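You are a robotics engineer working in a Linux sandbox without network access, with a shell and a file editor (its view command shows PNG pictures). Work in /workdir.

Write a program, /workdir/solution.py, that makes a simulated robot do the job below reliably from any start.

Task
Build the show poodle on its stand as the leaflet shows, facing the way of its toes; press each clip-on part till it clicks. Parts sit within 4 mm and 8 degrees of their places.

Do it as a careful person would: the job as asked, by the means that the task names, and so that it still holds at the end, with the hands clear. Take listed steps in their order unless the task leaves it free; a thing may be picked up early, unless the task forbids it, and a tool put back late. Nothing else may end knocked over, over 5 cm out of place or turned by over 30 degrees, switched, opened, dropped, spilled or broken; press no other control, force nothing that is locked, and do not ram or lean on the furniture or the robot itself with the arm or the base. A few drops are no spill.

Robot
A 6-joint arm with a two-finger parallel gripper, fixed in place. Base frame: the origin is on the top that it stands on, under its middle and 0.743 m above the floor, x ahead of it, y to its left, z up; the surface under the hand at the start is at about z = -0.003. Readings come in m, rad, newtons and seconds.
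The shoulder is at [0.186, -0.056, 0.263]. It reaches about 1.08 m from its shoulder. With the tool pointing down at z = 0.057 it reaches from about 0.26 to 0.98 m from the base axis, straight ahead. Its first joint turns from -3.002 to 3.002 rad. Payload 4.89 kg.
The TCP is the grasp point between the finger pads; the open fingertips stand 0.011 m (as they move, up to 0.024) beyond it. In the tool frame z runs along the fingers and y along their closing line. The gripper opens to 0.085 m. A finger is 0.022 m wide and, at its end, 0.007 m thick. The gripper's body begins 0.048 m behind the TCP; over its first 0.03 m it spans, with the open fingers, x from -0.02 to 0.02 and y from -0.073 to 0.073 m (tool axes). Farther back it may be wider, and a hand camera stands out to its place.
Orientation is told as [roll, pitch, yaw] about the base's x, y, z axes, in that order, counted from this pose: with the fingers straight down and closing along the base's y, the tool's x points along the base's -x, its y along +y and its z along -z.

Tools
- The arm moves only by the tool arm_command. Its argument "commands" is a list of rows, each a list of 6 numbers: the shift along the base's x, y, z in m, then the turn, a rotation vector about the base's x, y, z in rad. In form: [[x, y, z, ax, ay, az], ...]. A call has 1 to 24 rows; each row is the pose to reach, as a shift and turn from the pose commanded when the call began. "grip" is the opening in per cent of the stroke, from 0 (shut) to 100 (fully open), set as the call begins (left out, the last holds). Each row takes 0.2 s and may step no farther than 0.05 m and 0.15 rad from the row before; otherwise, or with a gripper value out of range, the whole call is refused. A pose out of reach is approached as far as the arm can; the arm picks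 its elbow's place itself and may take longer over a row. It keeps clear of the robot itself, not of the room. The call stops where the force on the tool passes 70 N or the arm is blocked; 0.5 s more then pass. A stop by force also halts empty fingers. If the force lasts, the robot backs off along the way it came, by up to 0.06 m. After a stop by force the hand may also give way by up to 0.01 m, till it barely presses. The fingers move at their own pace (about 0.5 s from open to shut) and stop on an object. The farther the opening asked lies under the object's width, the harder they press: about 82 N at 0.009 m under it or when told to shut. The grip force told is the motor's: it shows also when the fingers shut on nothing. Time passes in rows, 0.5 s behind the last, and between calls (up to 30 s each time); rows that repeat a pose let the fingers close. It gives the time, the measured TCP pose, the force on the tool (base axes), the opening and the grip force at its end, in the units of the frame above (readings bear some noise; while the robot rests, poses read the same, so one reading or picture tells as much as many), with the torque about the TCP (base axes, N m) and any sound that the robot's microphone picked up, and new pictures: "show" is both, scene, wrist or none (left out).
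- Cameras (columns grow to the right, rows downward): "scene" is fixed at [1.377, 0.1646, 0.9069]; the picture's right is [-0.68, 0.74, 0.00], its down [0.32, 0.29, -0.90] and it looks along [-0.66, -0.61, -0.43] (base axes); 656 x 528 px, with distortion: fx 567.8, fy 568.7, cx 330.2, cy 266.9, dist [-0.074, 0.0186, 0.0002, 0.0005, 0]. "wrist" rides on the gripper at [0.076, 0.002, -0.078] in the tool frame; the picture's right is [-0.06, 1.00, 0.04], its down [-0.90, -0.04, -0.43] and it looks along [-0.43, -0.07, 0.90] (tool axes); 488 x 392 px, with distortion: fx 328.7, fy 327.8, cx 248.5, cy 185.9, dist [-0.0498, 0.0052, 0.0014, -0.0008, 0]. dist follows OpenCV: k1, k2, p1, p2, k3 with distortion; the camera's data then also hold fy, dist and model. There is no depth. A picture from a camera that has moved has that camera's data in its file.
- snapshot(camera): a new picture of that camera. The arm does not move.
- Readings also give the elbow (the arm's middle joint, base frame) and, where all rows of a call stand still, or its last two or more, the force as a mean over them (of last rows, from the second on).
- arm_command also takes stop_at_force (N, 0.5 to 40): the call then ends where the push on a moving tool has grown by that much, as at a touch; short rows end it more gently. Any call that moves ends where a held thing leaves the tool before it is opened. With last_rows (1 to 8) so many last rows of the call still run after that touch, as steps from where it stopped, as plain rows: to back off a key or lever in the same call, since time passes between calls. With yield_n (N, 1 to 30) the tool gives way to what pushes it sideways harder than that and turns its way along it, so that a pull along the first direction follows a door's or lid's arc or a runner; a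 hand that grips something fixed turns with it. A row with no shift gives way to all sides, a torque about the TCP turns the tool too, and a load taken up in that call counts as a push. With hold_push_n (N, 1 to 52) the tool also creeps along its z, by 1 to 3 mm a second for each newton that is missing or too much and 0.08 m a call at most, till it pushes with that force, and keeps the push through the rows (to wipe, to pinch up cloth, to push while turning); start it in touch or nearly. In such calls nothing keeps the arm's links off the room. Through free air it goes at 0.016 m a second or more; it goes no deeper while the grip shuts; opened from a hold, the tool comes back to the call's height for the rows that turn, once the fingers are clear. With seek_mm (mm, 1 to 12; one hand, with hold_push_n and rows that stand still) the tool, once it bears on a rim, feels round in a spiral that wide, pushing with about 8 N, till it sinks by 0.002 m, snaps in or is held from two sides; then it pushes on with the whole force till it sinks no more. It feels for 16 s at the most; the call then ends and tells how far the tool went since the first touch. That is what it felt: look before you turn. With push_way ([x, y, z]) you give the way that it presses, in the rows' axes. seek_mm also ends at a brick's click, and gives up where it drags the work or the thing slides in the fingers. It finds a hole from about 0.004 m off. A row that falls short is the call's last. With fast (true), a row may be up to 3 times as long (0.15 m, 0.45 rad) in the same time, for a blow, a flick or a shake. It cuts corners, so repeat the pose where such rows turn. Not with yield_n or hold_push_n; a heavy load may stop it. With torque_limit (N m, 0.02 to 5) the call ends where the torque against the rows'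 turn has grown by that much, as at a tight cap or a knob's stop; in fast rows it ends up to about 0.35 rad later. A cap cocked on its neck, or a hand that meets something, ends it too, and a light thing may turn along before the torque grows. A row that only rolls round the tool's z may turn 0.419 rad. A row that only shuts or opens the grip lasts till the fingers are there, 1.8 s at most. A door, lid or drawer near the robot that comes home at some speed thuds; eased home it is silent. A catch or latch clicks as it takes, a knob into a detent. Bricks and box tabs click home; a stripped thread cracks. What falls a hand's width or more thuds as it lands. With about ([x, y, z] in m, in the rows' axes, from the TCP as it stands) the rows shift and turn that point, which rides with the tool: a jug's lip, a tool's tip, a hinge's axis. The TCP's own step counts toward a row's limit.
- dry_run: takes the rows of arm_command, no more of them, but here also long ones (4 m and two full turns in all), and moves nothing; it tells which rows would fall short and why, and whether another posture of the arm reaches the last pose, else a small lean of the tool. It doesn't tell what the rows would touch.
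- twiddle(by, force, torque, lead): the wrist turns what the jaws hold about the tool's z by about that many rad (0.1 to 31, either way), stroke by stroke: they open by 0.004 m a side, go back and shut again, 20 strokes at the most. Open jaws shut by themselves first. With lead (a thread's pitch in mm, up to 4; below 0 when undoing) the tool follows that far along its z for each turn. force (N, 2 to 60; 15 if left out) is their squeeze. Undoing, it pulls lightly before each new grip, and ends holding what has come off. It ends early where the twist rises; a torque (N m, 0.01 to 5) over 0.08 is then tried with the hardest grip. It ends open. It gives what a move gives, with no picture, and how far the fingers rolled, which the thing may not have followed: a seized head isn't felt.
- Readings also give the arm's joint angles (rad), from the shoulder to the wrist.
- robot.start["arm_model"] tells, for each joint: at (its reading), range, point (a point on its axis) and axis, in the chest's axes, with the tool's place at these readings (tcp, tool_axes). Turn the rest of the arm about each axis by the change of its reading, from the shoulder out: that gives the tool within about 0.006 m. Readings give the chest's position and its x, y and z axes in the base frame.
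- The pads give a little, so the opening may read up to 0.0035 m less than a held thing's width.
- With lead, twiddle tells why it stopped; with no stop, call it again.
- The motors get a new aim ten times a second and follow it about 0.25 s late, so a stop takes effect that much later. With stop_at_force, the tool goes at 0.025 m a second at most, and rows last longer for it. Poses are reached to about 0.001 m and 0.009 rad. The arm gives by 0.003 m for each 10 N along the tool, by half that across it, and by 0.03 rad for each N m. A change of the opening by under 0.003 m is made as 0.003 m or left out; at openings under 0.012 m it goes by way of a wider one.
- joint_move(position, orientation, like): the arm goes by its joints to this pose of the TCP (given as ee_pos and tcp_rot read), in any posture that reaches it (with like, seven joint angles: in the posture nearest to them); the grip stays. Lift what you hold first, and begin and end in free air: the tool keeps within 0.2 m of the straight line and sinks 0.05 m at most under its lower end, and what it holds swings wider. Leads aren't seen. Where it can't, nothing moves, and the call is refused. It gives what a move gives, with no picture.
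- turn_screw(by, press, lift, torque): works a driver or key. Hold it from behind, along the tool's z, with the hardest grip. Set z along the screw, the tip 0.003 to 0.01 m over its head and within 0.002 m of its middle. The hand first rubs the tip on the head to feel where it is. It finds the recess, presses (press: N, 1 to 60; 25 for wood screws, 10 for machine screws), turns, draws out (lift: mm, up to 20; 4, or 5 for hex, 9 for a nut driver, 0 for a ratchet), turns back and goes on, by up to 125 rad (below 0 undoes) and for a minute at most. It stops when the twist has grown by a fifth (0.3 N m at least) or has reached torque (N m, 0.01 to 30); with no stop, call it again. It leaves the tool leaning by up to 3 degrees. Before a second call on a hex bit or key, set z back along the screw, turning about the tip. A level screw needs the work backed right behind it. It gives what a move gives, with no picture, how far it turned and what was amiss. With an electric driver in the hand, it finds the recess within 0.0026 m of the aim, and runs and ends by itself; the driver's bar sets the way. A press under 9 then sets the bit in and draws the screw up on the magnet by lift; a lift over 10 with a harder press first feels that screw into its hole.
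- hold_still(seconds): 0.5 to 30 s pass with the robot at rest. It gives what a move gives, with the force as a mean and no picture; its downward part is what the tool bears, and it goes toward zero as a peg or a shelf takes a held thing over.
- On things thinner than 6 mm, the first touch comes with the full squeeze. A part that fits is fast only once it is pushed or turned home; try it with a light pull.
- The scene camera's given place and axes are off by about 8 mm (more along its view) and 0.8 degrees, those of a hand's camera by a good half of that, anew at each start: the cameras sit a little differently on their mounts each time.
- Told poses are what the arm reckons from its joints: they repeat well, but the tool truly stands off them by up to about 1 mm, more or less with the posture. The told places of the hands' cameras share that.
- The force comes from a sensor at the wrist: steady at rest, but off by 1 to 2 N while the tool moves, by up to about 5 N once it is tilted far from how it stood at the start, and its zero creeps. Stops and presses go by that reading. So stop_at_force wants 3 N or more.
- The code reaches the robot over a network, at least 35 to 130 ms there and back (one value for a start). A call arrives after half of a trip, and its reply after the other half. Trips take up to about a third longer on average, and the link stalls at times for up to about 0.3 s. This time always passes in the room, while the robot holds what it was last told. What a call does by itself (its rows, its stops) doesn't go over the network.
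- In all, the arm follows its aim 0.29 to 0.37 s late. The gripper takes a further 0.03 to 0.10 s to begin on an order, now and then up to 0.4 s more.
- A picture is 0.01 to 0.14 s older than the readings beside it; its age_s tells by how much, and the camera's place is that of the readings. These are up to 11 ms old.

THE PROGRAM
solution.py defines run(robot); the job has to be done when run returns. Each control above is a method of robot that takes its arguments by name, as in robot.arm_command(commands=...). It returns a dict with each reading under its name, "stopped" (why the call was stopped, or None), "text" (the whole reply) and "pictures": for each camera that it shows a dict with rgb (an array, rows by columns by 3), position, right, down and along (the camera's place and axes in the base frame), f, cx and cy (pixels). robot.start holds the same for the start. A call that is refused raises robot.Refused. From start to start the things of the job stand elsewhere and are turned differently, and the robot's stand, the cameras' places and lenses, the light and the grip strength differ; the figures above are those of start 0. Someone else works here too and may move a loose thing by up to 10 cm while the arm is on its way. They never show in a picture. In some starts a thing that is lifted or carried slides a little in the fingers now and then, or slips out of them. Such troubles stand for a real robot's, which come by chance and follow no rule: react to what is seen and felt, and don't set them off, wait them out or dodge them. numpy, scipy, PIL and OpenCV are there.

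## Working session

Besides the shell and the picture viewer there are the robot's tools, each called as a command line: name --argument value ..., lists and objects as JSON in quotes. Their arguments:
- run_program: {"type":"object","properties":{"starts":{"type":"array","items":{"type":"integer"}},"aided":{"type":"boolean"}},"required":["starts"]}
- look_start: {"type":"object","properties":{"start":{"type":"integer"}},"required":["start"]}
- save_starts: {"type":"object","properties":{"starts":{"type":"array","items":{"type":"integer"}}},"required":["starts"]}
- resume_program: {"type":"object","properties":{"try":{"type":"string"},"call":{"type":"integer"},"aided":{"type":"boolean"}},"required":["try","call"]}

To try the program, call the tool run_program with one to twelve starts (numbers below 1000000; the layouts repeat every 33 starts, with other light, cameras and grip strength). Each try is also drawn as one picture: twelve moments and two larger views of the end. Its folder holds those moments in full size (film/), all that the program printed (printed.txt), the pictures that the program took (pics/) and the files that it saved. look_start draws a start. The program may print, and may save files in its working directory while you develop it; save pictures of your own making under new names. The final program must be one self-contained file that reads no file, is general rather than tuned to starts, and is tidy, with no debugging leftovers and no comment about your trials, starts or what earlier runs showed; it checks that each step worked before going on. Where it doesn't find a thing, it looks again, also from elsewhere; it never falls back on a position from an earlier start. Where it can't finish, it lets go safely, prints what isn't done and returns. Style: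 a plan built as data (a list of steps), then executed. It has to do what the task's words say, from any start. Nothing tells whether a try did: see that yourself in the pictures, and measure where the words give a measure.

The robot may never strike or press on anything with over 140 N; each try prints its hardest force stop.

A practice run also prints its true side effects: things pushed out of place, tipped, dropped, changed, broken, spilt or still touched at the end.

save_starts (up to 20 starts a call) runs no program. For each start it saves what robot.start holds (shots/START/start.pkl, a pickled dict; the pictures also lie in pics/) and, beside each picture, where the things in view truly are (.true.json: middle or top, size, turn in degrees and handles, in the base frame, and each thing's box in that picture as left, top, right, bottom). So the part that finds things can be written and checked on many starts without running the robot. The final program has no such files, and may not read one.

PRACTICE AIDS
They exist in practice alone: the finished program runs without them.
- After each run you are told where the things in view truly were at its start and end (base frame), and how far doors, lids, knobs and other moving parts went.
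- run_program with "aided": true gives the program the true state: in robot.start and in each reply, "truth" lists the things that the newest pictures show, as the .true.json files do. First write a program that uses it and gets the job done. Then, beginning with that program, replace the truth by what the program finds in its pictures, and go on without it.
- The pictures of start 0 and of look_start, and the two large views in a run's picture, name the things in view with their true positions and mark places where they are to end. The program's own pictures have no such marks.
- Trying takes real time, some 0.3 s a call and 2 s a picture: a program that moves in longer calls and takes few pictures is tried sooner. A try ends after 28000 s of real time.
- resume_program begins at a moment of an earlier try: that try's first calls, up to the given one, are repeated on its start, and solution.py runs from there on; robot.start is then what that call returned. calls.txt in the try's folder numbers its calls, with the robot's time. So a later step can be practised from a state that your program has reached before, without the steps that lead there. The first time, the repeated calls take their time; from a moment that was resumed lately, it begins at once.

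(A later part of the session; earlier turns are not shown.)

View /tmp/a.png

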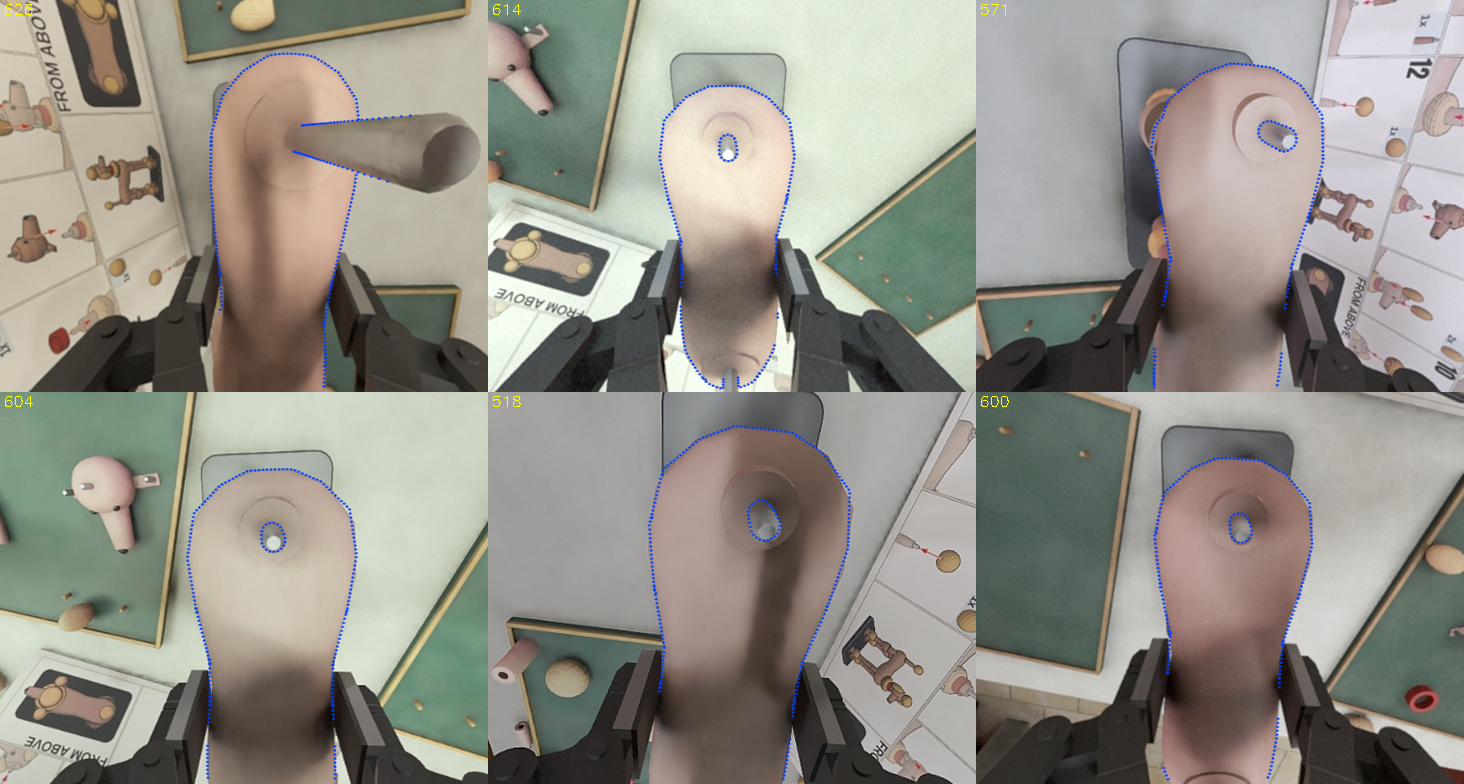

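```bash
cd /workdir && wc -l src/*.py && cat src/60_build.py
```

```text
  100 src/00_head.py
   46 src/10_solids.py
  160 src/15_parts.py
  234 src/20_vision.py
   55 src/30_mats.py
  221 src/32_find.py
   76 src/40_kin.py
   34 src/42_hand.py
   94 src/44_room.py
  239 src/46_arm.py
  241 src/50_survey.py
  425 src/60_build.py
 1925 total
# ----------------------------------------------------------------------------------- building

# A step puts a part on `seat` (mm, in the frame of the part `carrier`). It meets its pin `entry` mm
# above the seat, and is clear of everything `clear` mm above it.
Step = namedtuple("Step", "kind carrier seat entry clear")

PLAN = [
    *[Step(CUFF, STAND, (x, y, 32.5), 49.5, 49.5) for x, y in FEET],
    *[Step(HIND_LEG, STAND, (x, y, 60.5), 21.5, 21.5) for x, y in FEET[:2]],
    *[Step(FORELEG, STAND, (x, y, 60.5), 21.5, 21.5) for x, y in FEET[2:]],
    Step(BODY, STAND, (0, 0, 122.5), 12.5, 12.5),
    Step(NECK, BODY, (58, 0, 57.5), 58, 58),
    Step(MANE, BODY, (58, 0, 57.5), 42, 58),
    Step(COLLAR, BODY, (58, 0, 79.5), 20, 36),
    Step(HEAD, BODY, (58, 0, 99.5), 16, 16),
    *[Step(EAR, HEAD, (0, y, 2.6), 18, 40) for y in (36, -36)],
    Step(TOPKNOT, HEAD, (0, 0, 39.8), 12.2, 12.2),
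    Step(TAIL, BODY, (-68, 0, 57.5), 13, 13),
    Step(POMPOM, TAIL, (0, 0, 36), 11, 11),
]
CARRIERS = {step.carrier for step in PLAN}

Grasp = namedtuple("Grasp", "merit tool width opening stages")  # stages: how often the part must be put down first
MAX_SLANT = np.radians(33)  # between the fingers and a part's axis, for fitting it
CLIP_FORCE, SEAT_FORCE = 58.0, 7.0


def jaw_frames(thing):
    """Tool axes for taking the thing, each with the point to take it at and a handicap."""
    kind, axis = thing.kind, thing.axis
    point = thing.world(kind.grip * EZ)
    if kind.jaws:
        lines = [(thing.pose.R @ turn(roll * EX) @ heading(np.radians(jaw)), point, 6 * abs(roll))
                 for jaw in kind.jaws for roll in (0, 0.25, -0.25, 0.5, -0.5)]
    elif abs(axis[2]) > 0.8:
        lines = [(line, point + kind.aside * np.cross(line, axis), 0)
                 for line in (thing.pose.R @ heading(angle) for angle in np.arange(24) * np.pi / 12)]
    else:
        level = unit(np.cross(axis, EZ))
        lines = [(side * turn(roll * axis) @ level, point + offset * MM * axis, 5 * abs(roll) + 0.3 * abs(offset))
                 for side in (1, -1) for roll in (0, 0.2, -0.2, 0.4, -0.4) for offset in (0, 6, -6)]
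        lines += [(side * axis, thing.centre + offset * MM * level, 2 + 0.3 * abs(offset))
                  for side in (1, -1) for offset in (0, 3.5, -3.5, 7, -7)]
    for line, place, handicap in lines:
        down = -axis if axis[2] > 0.8 else unit(line * line[2] - EZ)
        for pitch in np.radians([0, 12, -12, 20, -20, 25, -25, 31, -31, 45, -45, 60, -60]):
            z = turn(pitch * line) @ unit(down - line * (down @ line))
            yield np.c_[np.cross(line, z), line, z], place, handicap


def grasps(thing, arm):
    """Ways to take the thing, the best first: with room round the fingers, and fit to set it upright."""
    obstacles, cloud, found = arm.room.obstacles(thing), thing.cloud, []
    for R, point, handicap in jaw_frames(thing):
        slant = angle_between(R[:, 2], -thing.axis)
        for depth in MM * np.array([9, 6, 3.5, 1.5]):
            width = np.ptp(pinched((cloud - point) @ R, depth))
            tool = Pose(point + R[:, 2] * (depth - tip_reach(min(width, STROKE))), R)
            if width > STROKE - 0.005 or arm.linkage.joints(tool) is None:
                break
            lift = max(1.2 * MM - obstacles.above(tool, width, obstacles.floor)[0], 0) / max(-R[2, 2], 0.1)
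            if lift > 3 * MM:
                continue
            tool, depth = backed_off(tool, lift), depth - lift
            pads, rest = obstacles.above(thing.pose.inverse() @ tool, width + 0.01, lambda points: 0)
            can_stand = pads > 0.5 * MM and rest > 4 * MM
            stages = 0 if slant < MAX_SLANT and can_stand else 1 if can_stand else 2
            merit = (-handicap - 5 * stages - 3 * min(slant, MAX_SLANT) - 1.5 * min(slant, 1.4) ** 2
                     - 8 * max(slant - 2, 0) - 1.5 * angle_between(R[:, 2], -EZ) ** 2
                     - 0.1 * (9 - depth / MM) - 0.4 * max(3.5 - depth / MM, 0) - 0.15 * arm.effort(tool))
            found.append(Grasp(merit, tool, width, None, stages))
    rated = []
    for grasp in sorted(found, key=lambda grasp: -grasp.merit):
        if len(rated) > 40 and grasp.merit + 8 < max(other.merit for other in rated) - 3:
            break
        shut = obstacles.to_hand(grasp.tool, grasp.width)
        if shut < -4 * MM:
            continue
        back = backed_off(grasp.tool, 0.025)
        spare, opening = max((min(arm.clearance(grasp.tool, gap, obstacles), obstacles.to_hand(back, gap),
                                  obstacles.to_points(grasp.tool, gap, cloud), shut, 4 * MM), gap)
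                             for gap in np.minimum(grasp.width + MM * np.array([16, 10, 6]), STROKE))
        if spare > -4 * MM:
            rated.append(grasp._replace(opening=opening, merit=grasp.merit + 2 * spare / MM + 4 * min(spare / MM, 0)))
    return sorted(rated, key=lambda grasp: -grasp.merit)


def backed_off(tool, distance):
    return tool.shifted(-distance * tool.R[:, 2])


def skew(thing, pose):
    """The angle by which a part is off a pose; a round part may be turned any way about its axis."""
    return length(rotvec_of(thing.pose.R @ pose.R.T)) if thing.kind.jaws else angle_between(thing.axis, pose.R[:, 2])


class Builder:
    """Carries out the steps."""

    def __init__(self, robot):
        self.room = Room()
        self.arm = Arm(robot, self.room)
        self.lookout = Lookout(self.arm, self.room)
        self.failed_grasps, self.unclicked = [], []

    def carry_out(self, step):
        """Takes a part, stands it up if need be, fits it and checks it; tries again where that goes wrong."""
        arm, reason = self.arm, "it could not be brought to its place"
        for _ in range(12):
            clicks = arm.clicks
            try:
                try:
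                    if arm.load:
                        self.set_down()
                    self.pick(step, *self.choose(step.kind))
                    thing = self.fit(step)
                except Dropped as dropped:
                    reason, thing = dropped, dropped.thing
                    arm.grip(arm.gap + 0.03)
                    arm.follow([backed_off(arm.pose, 0.05)], 0.01)
                if thing and self.confirm(step, thing, clicks):
                    return
            except Trouble as trouble:
                reason = trouble
        raise Trouble(f"{step.kind.name}: {reason}")

    def choose(self, kind):
        """A loose part of this kind, freshly measured, with its pictures."""
        for _ in range(6):
            self.lookout.find_missing(kind)
            parts = [thing for thing in self.room.loose if thing.kind is kind]
            if not parts:
                break
            thing = min(parts, key=self.awkwardness)
            views = self.lookout.measure(thing)
            if views:
                return thing, views
        raise Lost(f"no {kind.name} was found")

    def awkwardness(self, thing):
        space = self.room.obstacles(thing).tree.query(thing.cloud)[0].min()
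        return length(thing.centre) - 10 * min(space, 0.03) - (thing.axis[2] > 0.9) - 10 * thing.centre[2]

    def best_grasps(self, step, thing):
        """The grasps in order of merit; those that failed before, or do not allow the fit, drop back."""
        options = [grasp._replace(merit=grasp.merit - 10 * sum(
            length(tool.p - grasp.tool.p) < 5 * MM and np.abs(np.diag(tool.R.T @ grasp.tool.R)).min() > 0.96
            for tool in self.failed_grasps)) for grasp in grasps(thing, self.arm)[:150]]
        while options:
            options.sort(key=lambda grasp: grasp.merit)
            grasp = options.pop()
            if not grasp.stages and not self.seatings(step, thing.at(grasp.tool.inverse() @ thing.pose), grasp.width, 12):
                options.append(grasp._replace(merit=grasp.merit - 5, stages=1))
            else:
                yield grasp

    def pick(self, step, thing, views):
        arm = self.arm
        for grasp in itertools.islice(self.best_grasps(step, thing), 60):
            rise = max(-grasp.tool.inverse()(thing.cloud)[:, 2].min() + tip_reach(grasp.opening), 0)
            ready = backed_off(grasp.tool, min(rise, 0.045) + 0.012)
            if arm.travel(ready, grasp.opening):
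                break
        else:
            raise Trouble("there is no way to take it")
        view, seen = arm.picture(), thing.at(thing.pose)
        others = [other for other in self.room.things if other is not thing]
        adjust([seen], views + [view], ties(2 * MM, 0.03), others, (4, 2.5, 2))
        if agreement(seen, [view], others) < 0.45:
            raise Trouble("it has moved")
        goal = grasp.tool.shifted(seen.centre - thing.centre)
        thing.pose = seen.pose
        if not self.close_on(thing, grasp, goal):
            self.failed_grasps.append(goal)
            arm.grip(grasp.opening)
            arm.follow([ready], 0.01)
            raise Trouble("the fingers did not get hold of it")
        self.room.loose.remove(thing)
        arm.load = thing.at(arm.pose.inverse() @ thing.pose)
        arm.load.nudge(-EY * np.mean(pinched(arm.load.cloud, tip_reach(arm.gap))))
        arm.follow([arm.pose.shifted(0.016 * EZ)], 0.006)
        arm.follow(arm.linkage.sweep(arm.joints, arm.raised(arm.pose, arm.pose.p[2] + 0.02)), 0.015)
        self.lookout.measure_load(arm.picture())

    def close_on(self, thing, grasp, goal):
        """Brings the open fingers round the part and shuts them; tells whether they hold it."""
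        arm = self.arm
        if not (arm.feel_to(goal, 0.004, 6) and arm.settle(goal, 0.8 * MM)):
            return False
        arm.grip(grasp.width - 0.011)
        return -4 < (grasp.width - arm.gap) / MM < (11 if thing.kind.soft else 6) and arm.reading["grasp_force"] > 5

    def let_go(self, opening):
        """Opens the fingers and draws the hand back from the part; gives the part."""
        arm = self.arm
        thing, arm.load = arm.load.at(arm.held.pose), None
        arm.grip(opening)
        arm.follow([backed_off(arm.pose, 0.048)], 0.01)
        return thing

    def placings(self, load, gap, poses, rise):
        """Those of a held part's poses that leave room for the hand: (pose, opening), the best first."""
        arm, obstacles, rated = self.arm, self.room.obstacles(), []
        opening = min(max(gap, np.ptp(pinched(load.cloud, tip_reach(gap)))) + 0.01, STROKE)
        for pose in poses:
            tool = pose @ load.pose.inverse()
            effort = max(arm.effort(tool), arm.effort(tool.shifted(rise * EZ)), arm.effort(backed_off(tool, 0.05)))
            spare = min(obstacles.to_hand(tool, gap), 8 * MM) if effort < np.inf else 0
            for at in (tool, tool.shifted(rise * EZ), backed_off(tool, 0.03)):
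                if spare > 0:
                    spare = min(spare, arm.clearance(at, opening, obstacles))
            if spare > 0:
                rated.append((spare / MM - 0.4 * effort, pose, opening))
        return [entry[1:] for entry in best_first(rated)]

    def seatings(self, step, load, gap, turns):
        yaws = [0] if step.kind.jaws else np.arange(turns) * 2 * np.pi / turns
        seat = self.seat(step) @ Pose(R=np.eye(3) if step.kind.jaws else turn(-EZ * bearing(load.pose.R[1])))
        return self.placings(load, gap, [seat @ Pose(R=turn(yaw * EZ)) for yaw in yaws], step.clear * MM * load.scale + 0.015)

    def resting_poses(self, lean, drop):
        """Free places for the held part with its axis at this lean, `drop` over the ground: (pose, opening)."""
        arm, load = self.arm, self.arm.load
        level = unit(np.cross(load.axis, EY)) if abs(load.axis[1]) < 0.7 else EZ
        up = np.cos(lean) * load.axis - np.sin(lean) * level * np.sign(level[2])
        rest = load.at(Pose(R=swing(up, EZ) @ load.pose.R))
        rest.nudge(-np.r_[rest.centre[:2], rest.cloud[:, 2].min() - drop])
        for spot in self.room.free_spots(length(rest.cloud[:, :2]).max(), arm.pose.p, arm.linkage.base):
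            poses = [Pose(spot, turn(yaw * EZ)) @ rest.pose for yaw in np.arange(16) * np.pi / 8]
            yield from self.placings(load, arm.gap, poses, 0.025)[:8 if lean or load.kind.jaws else 3]

    def resting_places(self):
        """Where to put the held part down: as upright as the grasp allows, and where it can be taken well again."""
        load = self.arm.load
        leans = (0, 20, 40, 55, 65, 75, 85, 100, 120, 150, 180) if load.kind in (TOPKNOT, POMPOM) else load.kind.leans
        for drop in (0, 0.004, 0.012):
            awkward = []
            for lean in np.radians(leans):
                for pose, opening in itertools.islice(self.resting_poses(lean, drop), 10):
                    if any(grasp.stages <= (lean > 0) for grasp in grasps(load.at(pose), self.arm)[:1]):
                        yield pose, opening
                    else:
                        awkward.append((pose, opening))
            yield from awkward

    def set_down(self):
        """Puts the held part on a free spot."""
        arm = self.arm
        for pose, opening in itertools.islice(self.resting_places(), 15):
            above = pose.shifted(0.025 * EZ) @ arm.load.pose.inverse()
            if arm.travel(above):
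                self.lookout.measure_load(arm.picture())
                tool = self.tool_for(pose) if pose.R[2, 2] > 0.99 else pose @ arm.load.pose.inverse()
                if arm.feel_to(tool.shifted(4 * MM * EZ), 0.004, 5):
                    arm.follow([tool.shifted(-1.5 * MM * EZ)], 0.001, stop_at_force=3)
                    self.room.loose.append(self.let_go(opening))
                    return
                arm.follow([above], 0.01)
        raise Trouble("there is no place to put it down")

    def tool_for(self, seat):
        """The tool pose that brings the held part to the seat; a round part keeps its turn."""
        held = self.arm.held
        R = seat.R if held.kind.jaws else swing(held.axis, seat.R[:, 2]) @ held.pose.R
        return Pose(seat.p, R) @ self.arm.load.pose.inverse()

    def seat(self, step):
        carrier = next(thing for thing in self.room.built if thing.kind is step.carrier)
        return Pose(carrier.world(np.array(step.seat) * MM), carrier.pose.R)

    def fit(self, step):
        """Sets the held part on its pin, pushes it home and gives it; None if this grasp does not allow that."""
        arm = self.arm
        if angle_between(arm.load.axis, -EZ) > MAX_SLANT + 0.1:
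            return None
        clear = step.clear * MM * self.room.scale + 0.015
        for pose, opening in self.seatings(step, arm.load, arm.gap, 36)[:8]:
            if arm.travel(pose.shifted(clear * EZ) @ arm.load.pose.inverse()):
                break
        else:
            return None
        for _ in range(3):
            home = self.align(step)
            idle = arm.force
            if self.thread(step, home, idle):
                arm.push(idle, CLIP_FORCE if step.kind.clips else SEAT_FORCE, home.p[2] - 0.007)
                arm.ease(idle)
                return self.let_go(opening)
            arm.follow([arm.pose.shifted((home.p[2] + clear - arm.pose.p[2]) * EZ)], 0.005)
        raise Trouble("it would not go onto its pin")

    def align(self, step):
        """Brings the held part's bore just over its pin, by sight; gives the tool's pose for the seated part."""
        arm, entry = self.arm, step.entry * MM * self.room.scale
        for height in (entry + 0.005, entry + 0.003):
            view = arm.picture()
            self.lookout.measure_load(view)
            if not self.lookout.measure_model([view], [arm.held]):
                arm.follow([arm.pose.shifted(0.04 * EZ)], 0.01)
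                self.lookout.find_model()
                raise Trouble("the stand has moved")
            home = self.tool_for(self.seat(step))
            arm.settle(home.shifted(height * EZ), 0.5 * MM)
        return home

    def thread(self, step, home, idle):
        """Slides the held part down its pin, feeling for the bore if need be; tells whether it is on the pin."""
        arm, entry = self.arm, step.entry * MM * self.room.scale
        if not arm.feel_to(home.shifted((entry - 0.006) * EZ), 0.0015, 6) and arm.pose.p[2] - home.p[2] > entry - 0.0035:
            arm.rest(4, hold_push_n=8, seek_mm=4, push_way=[0, 0, -1])
        for tries_left in (2, 1, 0):
            arm.ease(idle)
            above = arm.pose.p[2] - home.p[2]
            if above < 0.007 or not tries_left:
                return above < entry - 0.003
            arm.follow([arm.pose.shifted((0.002 - above) * EZ)], 0.003, stop_at_force=12)

    def confirm(self, step, thing, clicks):
        """Looks whether the part that left the hand sits in its place, and presses it if it has not clicked."""
        room, seat = self.room, self.seat(step)
        poses = [seat.shifted(lift * MM * EZ) for lift in np.arange(0, step.entry + 4, 4)]
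        room.loose.append(thing)
        for presses_left in (2, 1, 0):
            if length((thing.pose.p - seat.p)[:2]) > 0.015 or not self.lookout.measure_seated(thing, poses):
                room.lose(thing)
                return False
            off = thing.pose.p - seat.p
            if self.arm.clicks > clicks if step.kind.clips else length(off) < 0.003 and skew(thing, seat) < 0.1:
                break
            if not step.kind.clips or length(off[:2]) > 0.004 or angle_between(thing.axis, EZ) > 0.15:
                return False
            if presses_left:
                self.press_on(thing)
        else:
            self.unclicked.append(step.kind.name)
        yaw = bearing(thing.pose.R[:, 0]) if step.kind.jaws else 0
        thing.pose = Pose(thing.pose.p, turn(yaw * EZ)) if step.kind in CARRIERS else seat
        room.loose.remove(thing)
        room.built.append(thing)
        return True

    def come_down(self, place, yaws, gap, obstacles):
        """Lowers the open fingers round a place of the model, tips level with it; gives the idle force, or None."""
        arm = self.arm
        tools = [place @ Pose(tip_reach(0) * EZ, turn(yaw * EZ) @ TOOL_DOWN) for yaw in yaws]
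        rated = [(min(arm.clearance(tool, gap, obstacles), 0.01), tool) for tool in tools]
        for _, tool in best_first((spare - MM * arm.effort(tool), tool) for spare, tool in rated if spare > -MM):
            if arm.travel(tool.shifted(0.05 * EZ), gap):
                idle = arm.force
                arm.settle(tool.shifted(0.03 * EZ), 0.5 * MM)
                if arm.feel_to(tool, 0.004, 6):
                    return idle
                arm.shift(0.04 * EZ)
        return None

    def press_on(self, thing):
        """Presses on a seated part with the fingertips, shut round any pin on its top; tells whether it clicked."""
        arm, clicks = self.arm, self.arm.clicks
        top = Pose(thing.world((thing.pieces[0].points[:, 2].max() + 3 * MM) * EZ))
        idle = self.come_down(top, np.arange(16) * np.pi / 8, 0.016, self.room.obstacles(thing))
        if idle is not None:
            arm.grip(0)
            arm.push(idle, CLIP_FORCE, arm.pose.p[2] - 0.012)
            arm.ease(idle)
            arm.grip(0.016)
            arm.shift(0.04 * EZ)
        return arm.clicks > clicks

    def straighten_head(self):
        """Turns the head the way of the toes, by closing the fingers on its muzzle where that belongs."""
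        arm, room = self.arm, self.room
        head = room.head[0]
        muzzle = Pose(head.pose.p, room.built[0].pose.R) @ Pose(np.array([46, 0, 10]) * MM * room.scale)
        width = 0.022 * room.scale
        gap = min(width + 0.016 + 2.6 * abs(head.local(muzzle.p)[1]), STROKE)
        if self.come_down(muzzle, (0, np.pi), gap, room.obstacles()) is not None:
            arm.grip(width - 0.002)
            arm.grip(width + 0.016)
            arm.shift(0.06 * EZ)

    def inspect(self):
        """Looks the finished model over and straightens its head; gives what is still amiss."""
        room = self.room
        stand = room.built[0]
        for tries_left in (2, 1, 0):
            views = self.arm.look(stand.world(0.16 * EZ), 0.3, 4, (0.6, 0.9, 1.15), subject=stand)
            if not self.lookout.measure_model(views):
                self.lookout.find_model()
            elif tries_left and angle_between(room.head[0].pose.R[:, 0], stand.pose.R[:, 0]) > np.radians(2.5):
                self.straighten_head()
            else:
                break
        places, amiss = {STAND: stand}, [f"the {name} did not click" for name in self.unclicked]
        for step, thing in zip(PLAN, room.built[1:]):
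            place = places[step.kind] = thing.at(Pose(places[step.carrier].world(np.array(step.seat) * MM), stand.pose.R))
            adjust([thing], views, ties(2 * MM, 0.02), room.built)
            if length(thing.centre - place.centre) > 4 * MM or skew(thing, place.pose) > np.radians(8):
                amiss.append(f"the {step.kind.name} is out of place")
        return amiss

    def withdraw(self):
        """Puts down what the hand holds and takes the hand clear of the bench."""
        arm = self.arm
        with suppress(Trouble):
            if arm.load:
                self.set_down()
        with suppress(Trouble):
            if arm.load:
                arm.follow([arm.pose.shifted(-arm.pose.p[2] * EZ)], 0.005, stop_at_force=5)
                self.let_go(arm.gap + 0.02)
            arm.rise(Lookout.HEIGHT + 0.08)


def run(robot):
    builder, steps = Builder(robot), list(PLAN)
    try:
        builder.lookout.survey([step.kind for step in steps])
        while steps:
            builder.carry_out(steps[0])
            steps.pop(0)
        amiss = builder.inspect()
    except (Trouble, Lost) as trouble:
        amiss = [str(trouble), "still to be fitted: " + (", ".join(step.kind.name for step in steps) or "nothing")]
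    builder.withdraw()
    print("Not done: " + "; ".join(amiss) if amiss else "The poodle is built, and every clip-on part has clicked.")
```

```bash
cd /workdir && cat src/50_survey.py && cat src/44_room.py
```

```text
# ------------------------------------------------------------------------------------ looking

class Lookout:
    """Keeps the room's account of things true, by looking with the hand camera."""

    HEIGHT = 0.36  # the TCP stays above this till the things on the bench are known

    def __init__(self, arm, room):
        self.arm, self.room = arm, room

    def from_above(self, target, offset):
        """A picture of the target from high up, as near to this offset from it as the arm gets."""
        for share in np.linspace(0, 0.8, 9):
            place = target + offset - self.arm.linkage.base * [1, 1, 0]
            sight = (share * (place - 0.55 * unit(place)) - offset) * [1, 1, 0] - (self.HEIGHT + 0.08) * EZ
            tool = self.arm.eye_pose(target, length(sight), bearing(sight), angle_between(sight, -EZ))
            if self.arm.travel(tool.shifted(EZ * max(self.HEIGHT - tool.p[2], 0)), STROKE):
                return [self.arm.picture()]
        return []

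    def overview(self):
        """Finds the mats; gives their middles and pictures of the bench from high up."""
        arm, scene = self.arm, Camera()
        views = [View(arm.robot.start["pictures"]["scene"], scene)]
        arm.rise(self.HEIGHT + 0.04)
        ahead = bearing(arm.pose.p)
        for swivel in (0, 0.6, -0.6, 1.2, -1.2, 0):
            middles = spot_mats(views)
            if middles:
                views = self.tour(middles)
                middles = spot_mats(views)
                if middles:
                    return middles, views
            else:
                views += self.from_above(0.7 * heading(ahead + swivel), -0.3 * heading(ahead + swivel))
                views.append(View(arm.robot.snapshot(camera="scene")["pictures"]["scene"], scene))
        raise Trouble("the mats with the parts were not found")

    def tour(self, middles):
        near, far = middles
        middle, along = (near + far) / 2, unit(far - near)
        front = np.cross(EZ, along) * np.sign(np.cross(EZ, along) @ middle)
        leaflet = middle - 0.22 * front
        stations = [(near, -0.2, 0.05), (near, -0.02, 0.22), (near, 0, -0.08), (near, 0.2, 0.03),
                    (leaflet - 0.06 * along, -0.06, 0.28), (leaflet, 0, 0.34), (leaflet + 0.06 * along, 0.06, 0.28),
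                    (far, -0.2, 0.22), (far, -0.22, -0.02), (far, 0.03, -0.05), (far, 0.14, -0.28)]
        return [view for target, a, b in stations for view in self.from_above(target, a * along + b * front)]

    def survey(self, wanted):
        """Finds leaflet, stand, mats and the wanted parts, and calibrates the hand camera on them."""
        room = self.room
        middles, views = self.overview()
        balance_white(views, middles)
        room.leaflet = find_leaflet(views, room.bench)
        close = self.find_stand(views, (middles[0] + middles[1]) / 2)
        stand = room.built[0]
        room.bench, room.scale = stand.pose.p[2], stand.scale
        room.leaflet = find_leaflet(views, room.bench)
        for view in views + close:
            view.add_screen(room.leaflet)
        room.mats = [Mat(views, middle, room.bench) for middle in middles]
        self.find_parts(wanted, views + close, [Chart(mat.pose.p, 0.33, 2 * MM) for mat in room.mats])
        sure = [thing for thing in room.loose if likeness(thing, best_views(views, thing.centre), room.things) > 0.85]
        adjust([stand] + sure, views + close, ties(0.01, (1e-3, 1e-3, 0.1)), room.loose, (2.5, 2), calibrate=True)
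        room.bench, room.scale = stand.pose.p[2], stand.scale
        room.mats = [Mat(views, middle, room.bench) for middle in middles]
        self.note_pegs(views + close, stand.centre, np.inf)

    def find_stand(self, views, middle):
        """Measures the stand from near by, and which way its toes point; gives the new pictures."""
        for _, stand in candidates(STAND, 1.0, views, Chart(middle, 0.3, 2 * MM), self.room.bench)[:4]:
            stand.pose = Pose(stand.pose.p, turn(EZ * bearing(stand.pose.R[:, 0])))
            self.room.built = [stand]
            close = self.arm.look(stand.centre, 0.29, 5, (0.15, 0.45, 0.7), subject=stand)
            adjust([stand], close, LEVEL, reaches=(16, 12, 8, 5, 3), calibrate=True)
            stand = max(stand, stand.at(stand.pose @ Pose(R=turn(np.pi * EZ))), key=lambda guess: agreement(guess, close))
            adjust([stand], close + views, LEVEL, reaches=(4, 2.5, 2), calibrate=True)
            if agreement(stand, close) > 0.7:
                self.room.built = [stand]
                return close
            self.arm.camera.correction = Pose()
        raise Trouble("the stand was not found")

    def find_parts(self, wanted, views, charts):
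        """Adds to the loose parts those of the wanted kinds that the views show on the charts."""
        room, wanted = self.room, list(wanted)
        guesses = [guess for chart in charts for kind in dict.fromkeys(wanted)
                   for guess in candidates(kind, room.scale, views, chart, room.floor(chart.points(0.0)), room.things,
                                           4 + 2 * wanted.count(kind))]
        for score, thing in best_first(guesses):
            if score > 0.7 and thing.kind in wanted and not any(clash(thing, other) for other in room.things):
                wanted.remove(thing.kind)
                room.loose.append(thing)

    def note_pegs(self, views, near, radius):
        """Renews what is known of the mats' pegs round a place; an upright part may hide one."""
        room = self.room
        hidden = [thing.pose.p for thing in room.loose if thing.axis[2] > 0.98 and radius == np.inf]
        feet = np.vstack([mat.pegs(views, room.things) for mat in room.mats] + hidden)
        shown = seen_values(views, room.pegs + Mat.PEG / 2 * EZ, lambda view: view.uncovered(room.things, 8))
        kept = (length(room.pegs - near) > radius) | (np.nansum(shown, 0) < 2)
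        room.pegs = np.vstack([room.pegs[kept], feet[length(feet - near) <= radius]])

    def search(self, kind, places):
        """Looks at one place after another till a further part of this kind turns up."""
        room = self.room
        for place in places:
            before, place = len(room.loose), np.r_[place[:2], room.bench]
            views = self.arm.look(place, 0.33, 3, (0.2, 0.45, 0.7))
            if len(views) > 1:
                self.find_parts([kind], views, [Chart(place, 0.28, 2 * MM)])
            if len(room.loose) > before:
                return

    def find_missing(self, kind):
        """Looks round where parts have gone missing, and all over the bench if none of this kind is known."""
        room = self.room
        first, second = (mat.pose.p for mat in room.mats)
        near = first
        while room.missing:
            thing = room.missing.pop()
            near = thing.centre
            self.search(thing.kind, [near])
        if not any(thing.kind is kind for thing in room.loose):
            aside = 0.35 * np.cross(EZ, second - first)
            places = [first + share * (second - first) + side * aside for side in (0, 1, -1) for share in (0, 0.5, 1, -0.4, 1.4)]
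            self.search(kind, sorted(places, key=lambda place: length(place - near)))

    def identify(self, thing, views):
        """The ways in which a loose part may lie near its known place, as (likeness, thing), the best first."""
        room, kind = self.room, thing.kind
        others = [other for other in room.things if other is not thing]
        chart = Chart(thing.centre, kind.radius + 0.04, 1.5 * MM)
        kept = Thing(kind, thing.pose, room.scale)
        adjust([kept], views, ties(4 * MM, 0.1), others, (8, 5, 3, 2))
        guesses = [(likeness(kept, views, others), kept)]
        guesses += candidates(kind, room.scale, views, chart, room.floor(chart.points(0.0)), others, 2)
        guesses = best_first((score + 0.02 * (guess.axis[2] > 0.9), guess) for score, guess in guesses
                             if not any(clash(guess, other) for other in others))
        if guesses and kind.bead:
            score, best = guesses[0]
            unseen = [(score, turned_to(best, EZ))] if kind is POMPOM else guesses
            return best_first(by_its_bore(best, views, others)) or unseen
        return guesses

    def measure(self, thing):
        """Measures a loose part from near by; gives the pictures, or None if it is no longer there."""
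        room, kind, views = self.room, thing.kind, []
        for count in (2, 2 if kind.bead else 1):
            slants = (0.85, 1.05) if kind.bead and views else (0.35, 0.6, 0.85)
            views += self.arm.look(thing.centre, 0.14 + kind.radius, count, slants, views, thing)
            guesses = self.identify(thing, views) if len(views) > 1 else []
            score, best = guesses[0] if guesses else (0, None)
            rivals = [other + 0.06 for other, guess in guesses if guess.axis @ best.axis < 0.8 and not kind.reversible]
            if score > max([0.8] + rivals) and kind is not POMPOM:
                break
        if score < 0.6:
            room.lose(thing)
            return None
        thing.pose, thing.scale = best.pose, room.scale
        if kind.reversible and thing.axis[2] < 0:
            thing.nudge(np.zeros(3), np.pi * thing.pose.R[:, 0])
        self.note_pegs(views, thing.centre, kind.radius + 0.025)
        return views

    def measure_load(self, view):
        """Finds how the held part sits in the fingers; gives how far it has slid, or infinity if it can't be made out."""
        arm, tool, before = self.arm, self.arm.pose, self.arm.held
        thing, score = None, 0.25
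        swivel, roll = 0.1 if before.kind in (TOPKNOT, POMPOM) else 1.0, 0.05 if before.kind is BODY else 0.01
        stiffness = ties(np.array([3, 0.3, 3]) * MM, swivel * np.array([roll, 0.04, 0.01]), tool.R)
        lever = before.world(before.kind.grip * EZ) - before.centre
        stiffness[:3, 3:] = np.cross(lever, stiffness[:3, :3])
        slips = itertools.product((0, 5, 10, 15, -6), (0, 0.2, -0.2, 0.45, -0.45))
        for slide, pivot in sorted(slips, key=lambda slip: abs(slip[0]) + 30 * abs(slip[1])):
            guess = arm.held
            guess.nudge(slide * MM * unit(tool.R[:, 1] * tool.R[2, 1] - EZ), swivel * pivot * tool.R[:, 1])
            adjust([guess], [view], stiffness, reaches=(12, 10, 8, 5, 3, 2))
            if agreement(guess, [view]) > score + 0.1:
                thing, score = guess, agreement(guess, [view])
            if score > 0.7:
                break
        if thing is None:
            return np.inf
        # One picture hardly tells the range, so a change of it counts only along with a shift that shows.
        shift, sight = thing.centre - before.centre, unit(thing.centre - view.pose.p)
        limit = 1.5 * length(np.cross(shift, sight))
        thing.nudge(sight * (np.clip(shift @ sight, -limit, limit) - shift @ sight))
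        arm.load = thing.at(tool.inverse() @ thing.pose)
        return max(length(thing.centre - before.centre), length(thing.pose.p - before.pose.p))

    def measure_model(self, views, others=()):
        """Follows small shifts of the stand, and turns of the head; False if the stand is not where it was."""
        room = self.room
        model = Group(room.built)
        adjust([model], views, ties((3 * MM, 3 * MM, 0.01 * MM), (1e-5, 1e-5, 0.05)), others, (8, 5, 3, 2))
        if agreement(model, views, others) < 0.5:
            return False
        model.take_along()
        if room.head:
            head, rest = Group(room.head), [*others, *(thing for thing in room.built if thing not in room.head)]
            guesses = [head.at(head.pose @ Pose(R=turn(yaw * EZ))) for yaw in (0, 0.12, -0.12, 0.3, -0.3)]
            for guess in guesses:
                adjust([guess], views, ties((2 * MM, 2 * MM, 0.01 * MM), (1e-5, 1e-5, 0.1)), rest, (8, 5, 3, 2))
            head.pose = max(guesses, key=lambda guess: agreement(guess, views, rest)).pose
            if agreement(head, views, rest) > 0.55:
                head.take_along()
        return True

    def find_model(self):
        """Finds the stand again after it has been moved."""
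        room, model = self.room, Group(self.room.built)
        views = self.arm.look(model.centre, 0.36, 4, (0.3, 0.6, 0.85))
        guesses = [model] + [model.at(Pose(np.r_[stand.pose.p[:2], room.bench], turn(EZ * bearing(stand.pose.R[:, 0]))))
                             for _, stand in candidates(STAND, room.scale, views, Chart(model.pose.p, 0.3, 2 * MM), room.bench)]
        for guess in guesses:
            adjust([guess], views, ties((0.01, 0.01, 0.01 * MM), (1e-5, 1e-5, 0.3)), reaches=(12, 8, 5, 3, 2))
        best = max(guesses, key=lambda guess: agreement(guess, views))
        if agreement(best, views) < 0.55:
            raise Lost("the stand was not found again")
        model.pose = best.pose
        model.take_along()

    def measure_seated(self, thing, poses):
        """Measures a part that should be on the model, near one of these poses; False if it is not there."""
        views, guesses = [], [(0, thing)]
        others = [other for other in self.room.things if other is not thing]
        for count in (2, 2):
            views += self.arm.look(thing.centre, 0.14 + thing.kind.radius, count, (0.6, 0.85, 1.1), views, thing)
            for pose in poses if views else ():
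                guess = thing.at(pose)
                adjust([guess], views, ties(4 * MM, (0.01, 0.01, 0.1)), others, (6, 4, 2.5, 2))
                guesses = best_first(guesses + [(likeness(guess, views, others), guess)])
                if guesses[0][0] > 0.7:
                    thing.pose = guess.pose
                    return True
        score, guess = guesses[0]
        thing.pose = guess.pose
        return score > 0.5


class Room:
    """What is known of the bench and the things on it."""

    def __init__(self):
        self.bench, self.scale = 0.0, 1.0
        self.mats, self.leaflet = [], None
        self.built, self.loose, self.missing = [], [], []
        self.pegs = np.zeros((0, 3))

    @property
    def things(self):
        return self.built + self.loose

    @property
    def head(self):
        """The built head and what rides on it; it can swivel on the neck."""
        return [thing for thing in self.built if thing.kind in (HEAD, EAR, TOPKNOT)]

    def lose(self, thing):
        """Notes that a loose part is not where it was thought to be."""
        self.loose.remove(thing)
        self.missing.append(thing)

    def floor(self, points):
        on_mat = np.zeros(np.shape(points)[:-1], bool)
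        for mat in self.mats:
            on_mat |= mat.beyond(points) < Mat.RIM_WIDTH
        height = Mat.FELT * on_mat
        if self.built:
            plate = STAND.pieces[0].points.max(0)
            height = np.where(np.all(np.abs(self.built[0].local(points)[..., :2]) < plate[:2], -1), plate[2] * self.scale, height)
        return self.bench + height

    def obstacles(self, without=None):
        solid = [thing.cloud for thing in self.things + [self.leaflet] if thing not in (None, without)]
        solid += [self.pegs + 2 * MM * heading(angle) + share * Mat.PEG * EZ for angle in np.arange(4) * np.pi / 2 for share in (0.5, 1)]
        return Obstacles(np.vstack([mat.rim for mat in self.mats] + solid), self.floor)

    def free_spots(self, radius, near, base):
        """Clear, level places within easy reach for setting a part down, the best first."""
        corners = np.vstack([mat.pose(np.c_[mat.half * [(1, 1), (1, -1), (-1, 1), (-1, -1)], np.zeros(4)]) for mat in self.mats])
        chart = Chart(corners.mean(0), 0.45, 0.01)
        points = chart.points(self.floor(chart.points(0.0)))
        hull = ConvexHull(corners[:, :2]).equations
        solid = self.obstacles().points
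        space, elbowroom = (cKDTree(solid[solid[:, 2] > self.bench + low, :2]).query(chart.xy)[0] for low in (0, 0.07))
        reach = length(chart.xy - base[:2])
        score = (np.minimum(space, radius + 0.05) + 1.5 * (points[..., 2] - self.bench) - 0.04 * length(points - near)
                 - 0.3 * np.maximum(np.abs(reach - 0.58) - 0.17, 0) - 0.2 * np.maximum(0.14 - elbowroom, 0))
        score[((chart.xy @ hull[:, :2].T + hull[:, 2]).max(-1) > -0.025) | (space < radius + 0.008)] = -1
        return [points[cell] for cell in chart.peaks(score, 0.03, -0.5, 8)]


class Obstacles:
    """Measures how far the arm and what it carries stay from a cloud of points and the floor."""

    MARGINS = MM * np.array([1, 1.5, 3, 4, 5, 8, 8, 8])
    CORNERS = np.array(list(itertools.product((0, 1), repeat=3)))

    def __init__(self, points, floor):
        self.points, self.floor = np.vstack([points, (0, 0, -9)]), floor
        self.tree, self.squares = cKDTree(self.points), length(self.points) ** 2

    @classmethod
    def to_points(cls, tool, gap, points):
        local = tool.R.T @ points.T - (tool.p @ tool.R)[:, None]
        local[1] = np.abs(local[1])
        return min(np.maximum(low - local, local - high).max(0).min(initial=1) - margin
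                   for (low, high), margin in zip(hand_boxes(gap)[..., None], cls.MARGINS))

    @classmethod
    def above(cls, tool, gap, floor):
        """The hand's spare height over a floor, for the pads and for the rest."""
        corners = hand_boxes(gap)[:, cls.CORNERS, np.arange(3)]
        corners = tool(np.concatenate([corners, corners * [1, -1, 1]], 1))
        heights = (corners[..., 2] - floor(corners)).min(1)
        return heights[0] - 0.3 * MM, (heights - cls.MARGINS)[1:].min()

    def to_hand(self, tool, gap):
        middle = tool((0.02, 0, -0.06))
        near = self.squares - self.points @ (2 * middle) < 0.14 ** 2 - middle @ middle
        return self.to_points(tool, gap, self.points.compress(near, 0))

    def to_links(self, links):
        ends = np.array([link[:2] for link in links])
        points = np.linspace(ends[:, 0], ends[:, 1], 10)
        spare = np.minimum(self.tree.query(points, distance_upper_bound=0.12)[0], points[..., 2] - self.floor(points))
        return (spare - [link[2] + 0.012 for link in links]).min()

    def to_load(self, thing):
        points = thing.world(thing.kind.cloud[::3])
        return min(self.tree.query(points, distance_upper_bound=0.04)[0].min(), (points[:, 2] - self.floor(points)).min())
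```

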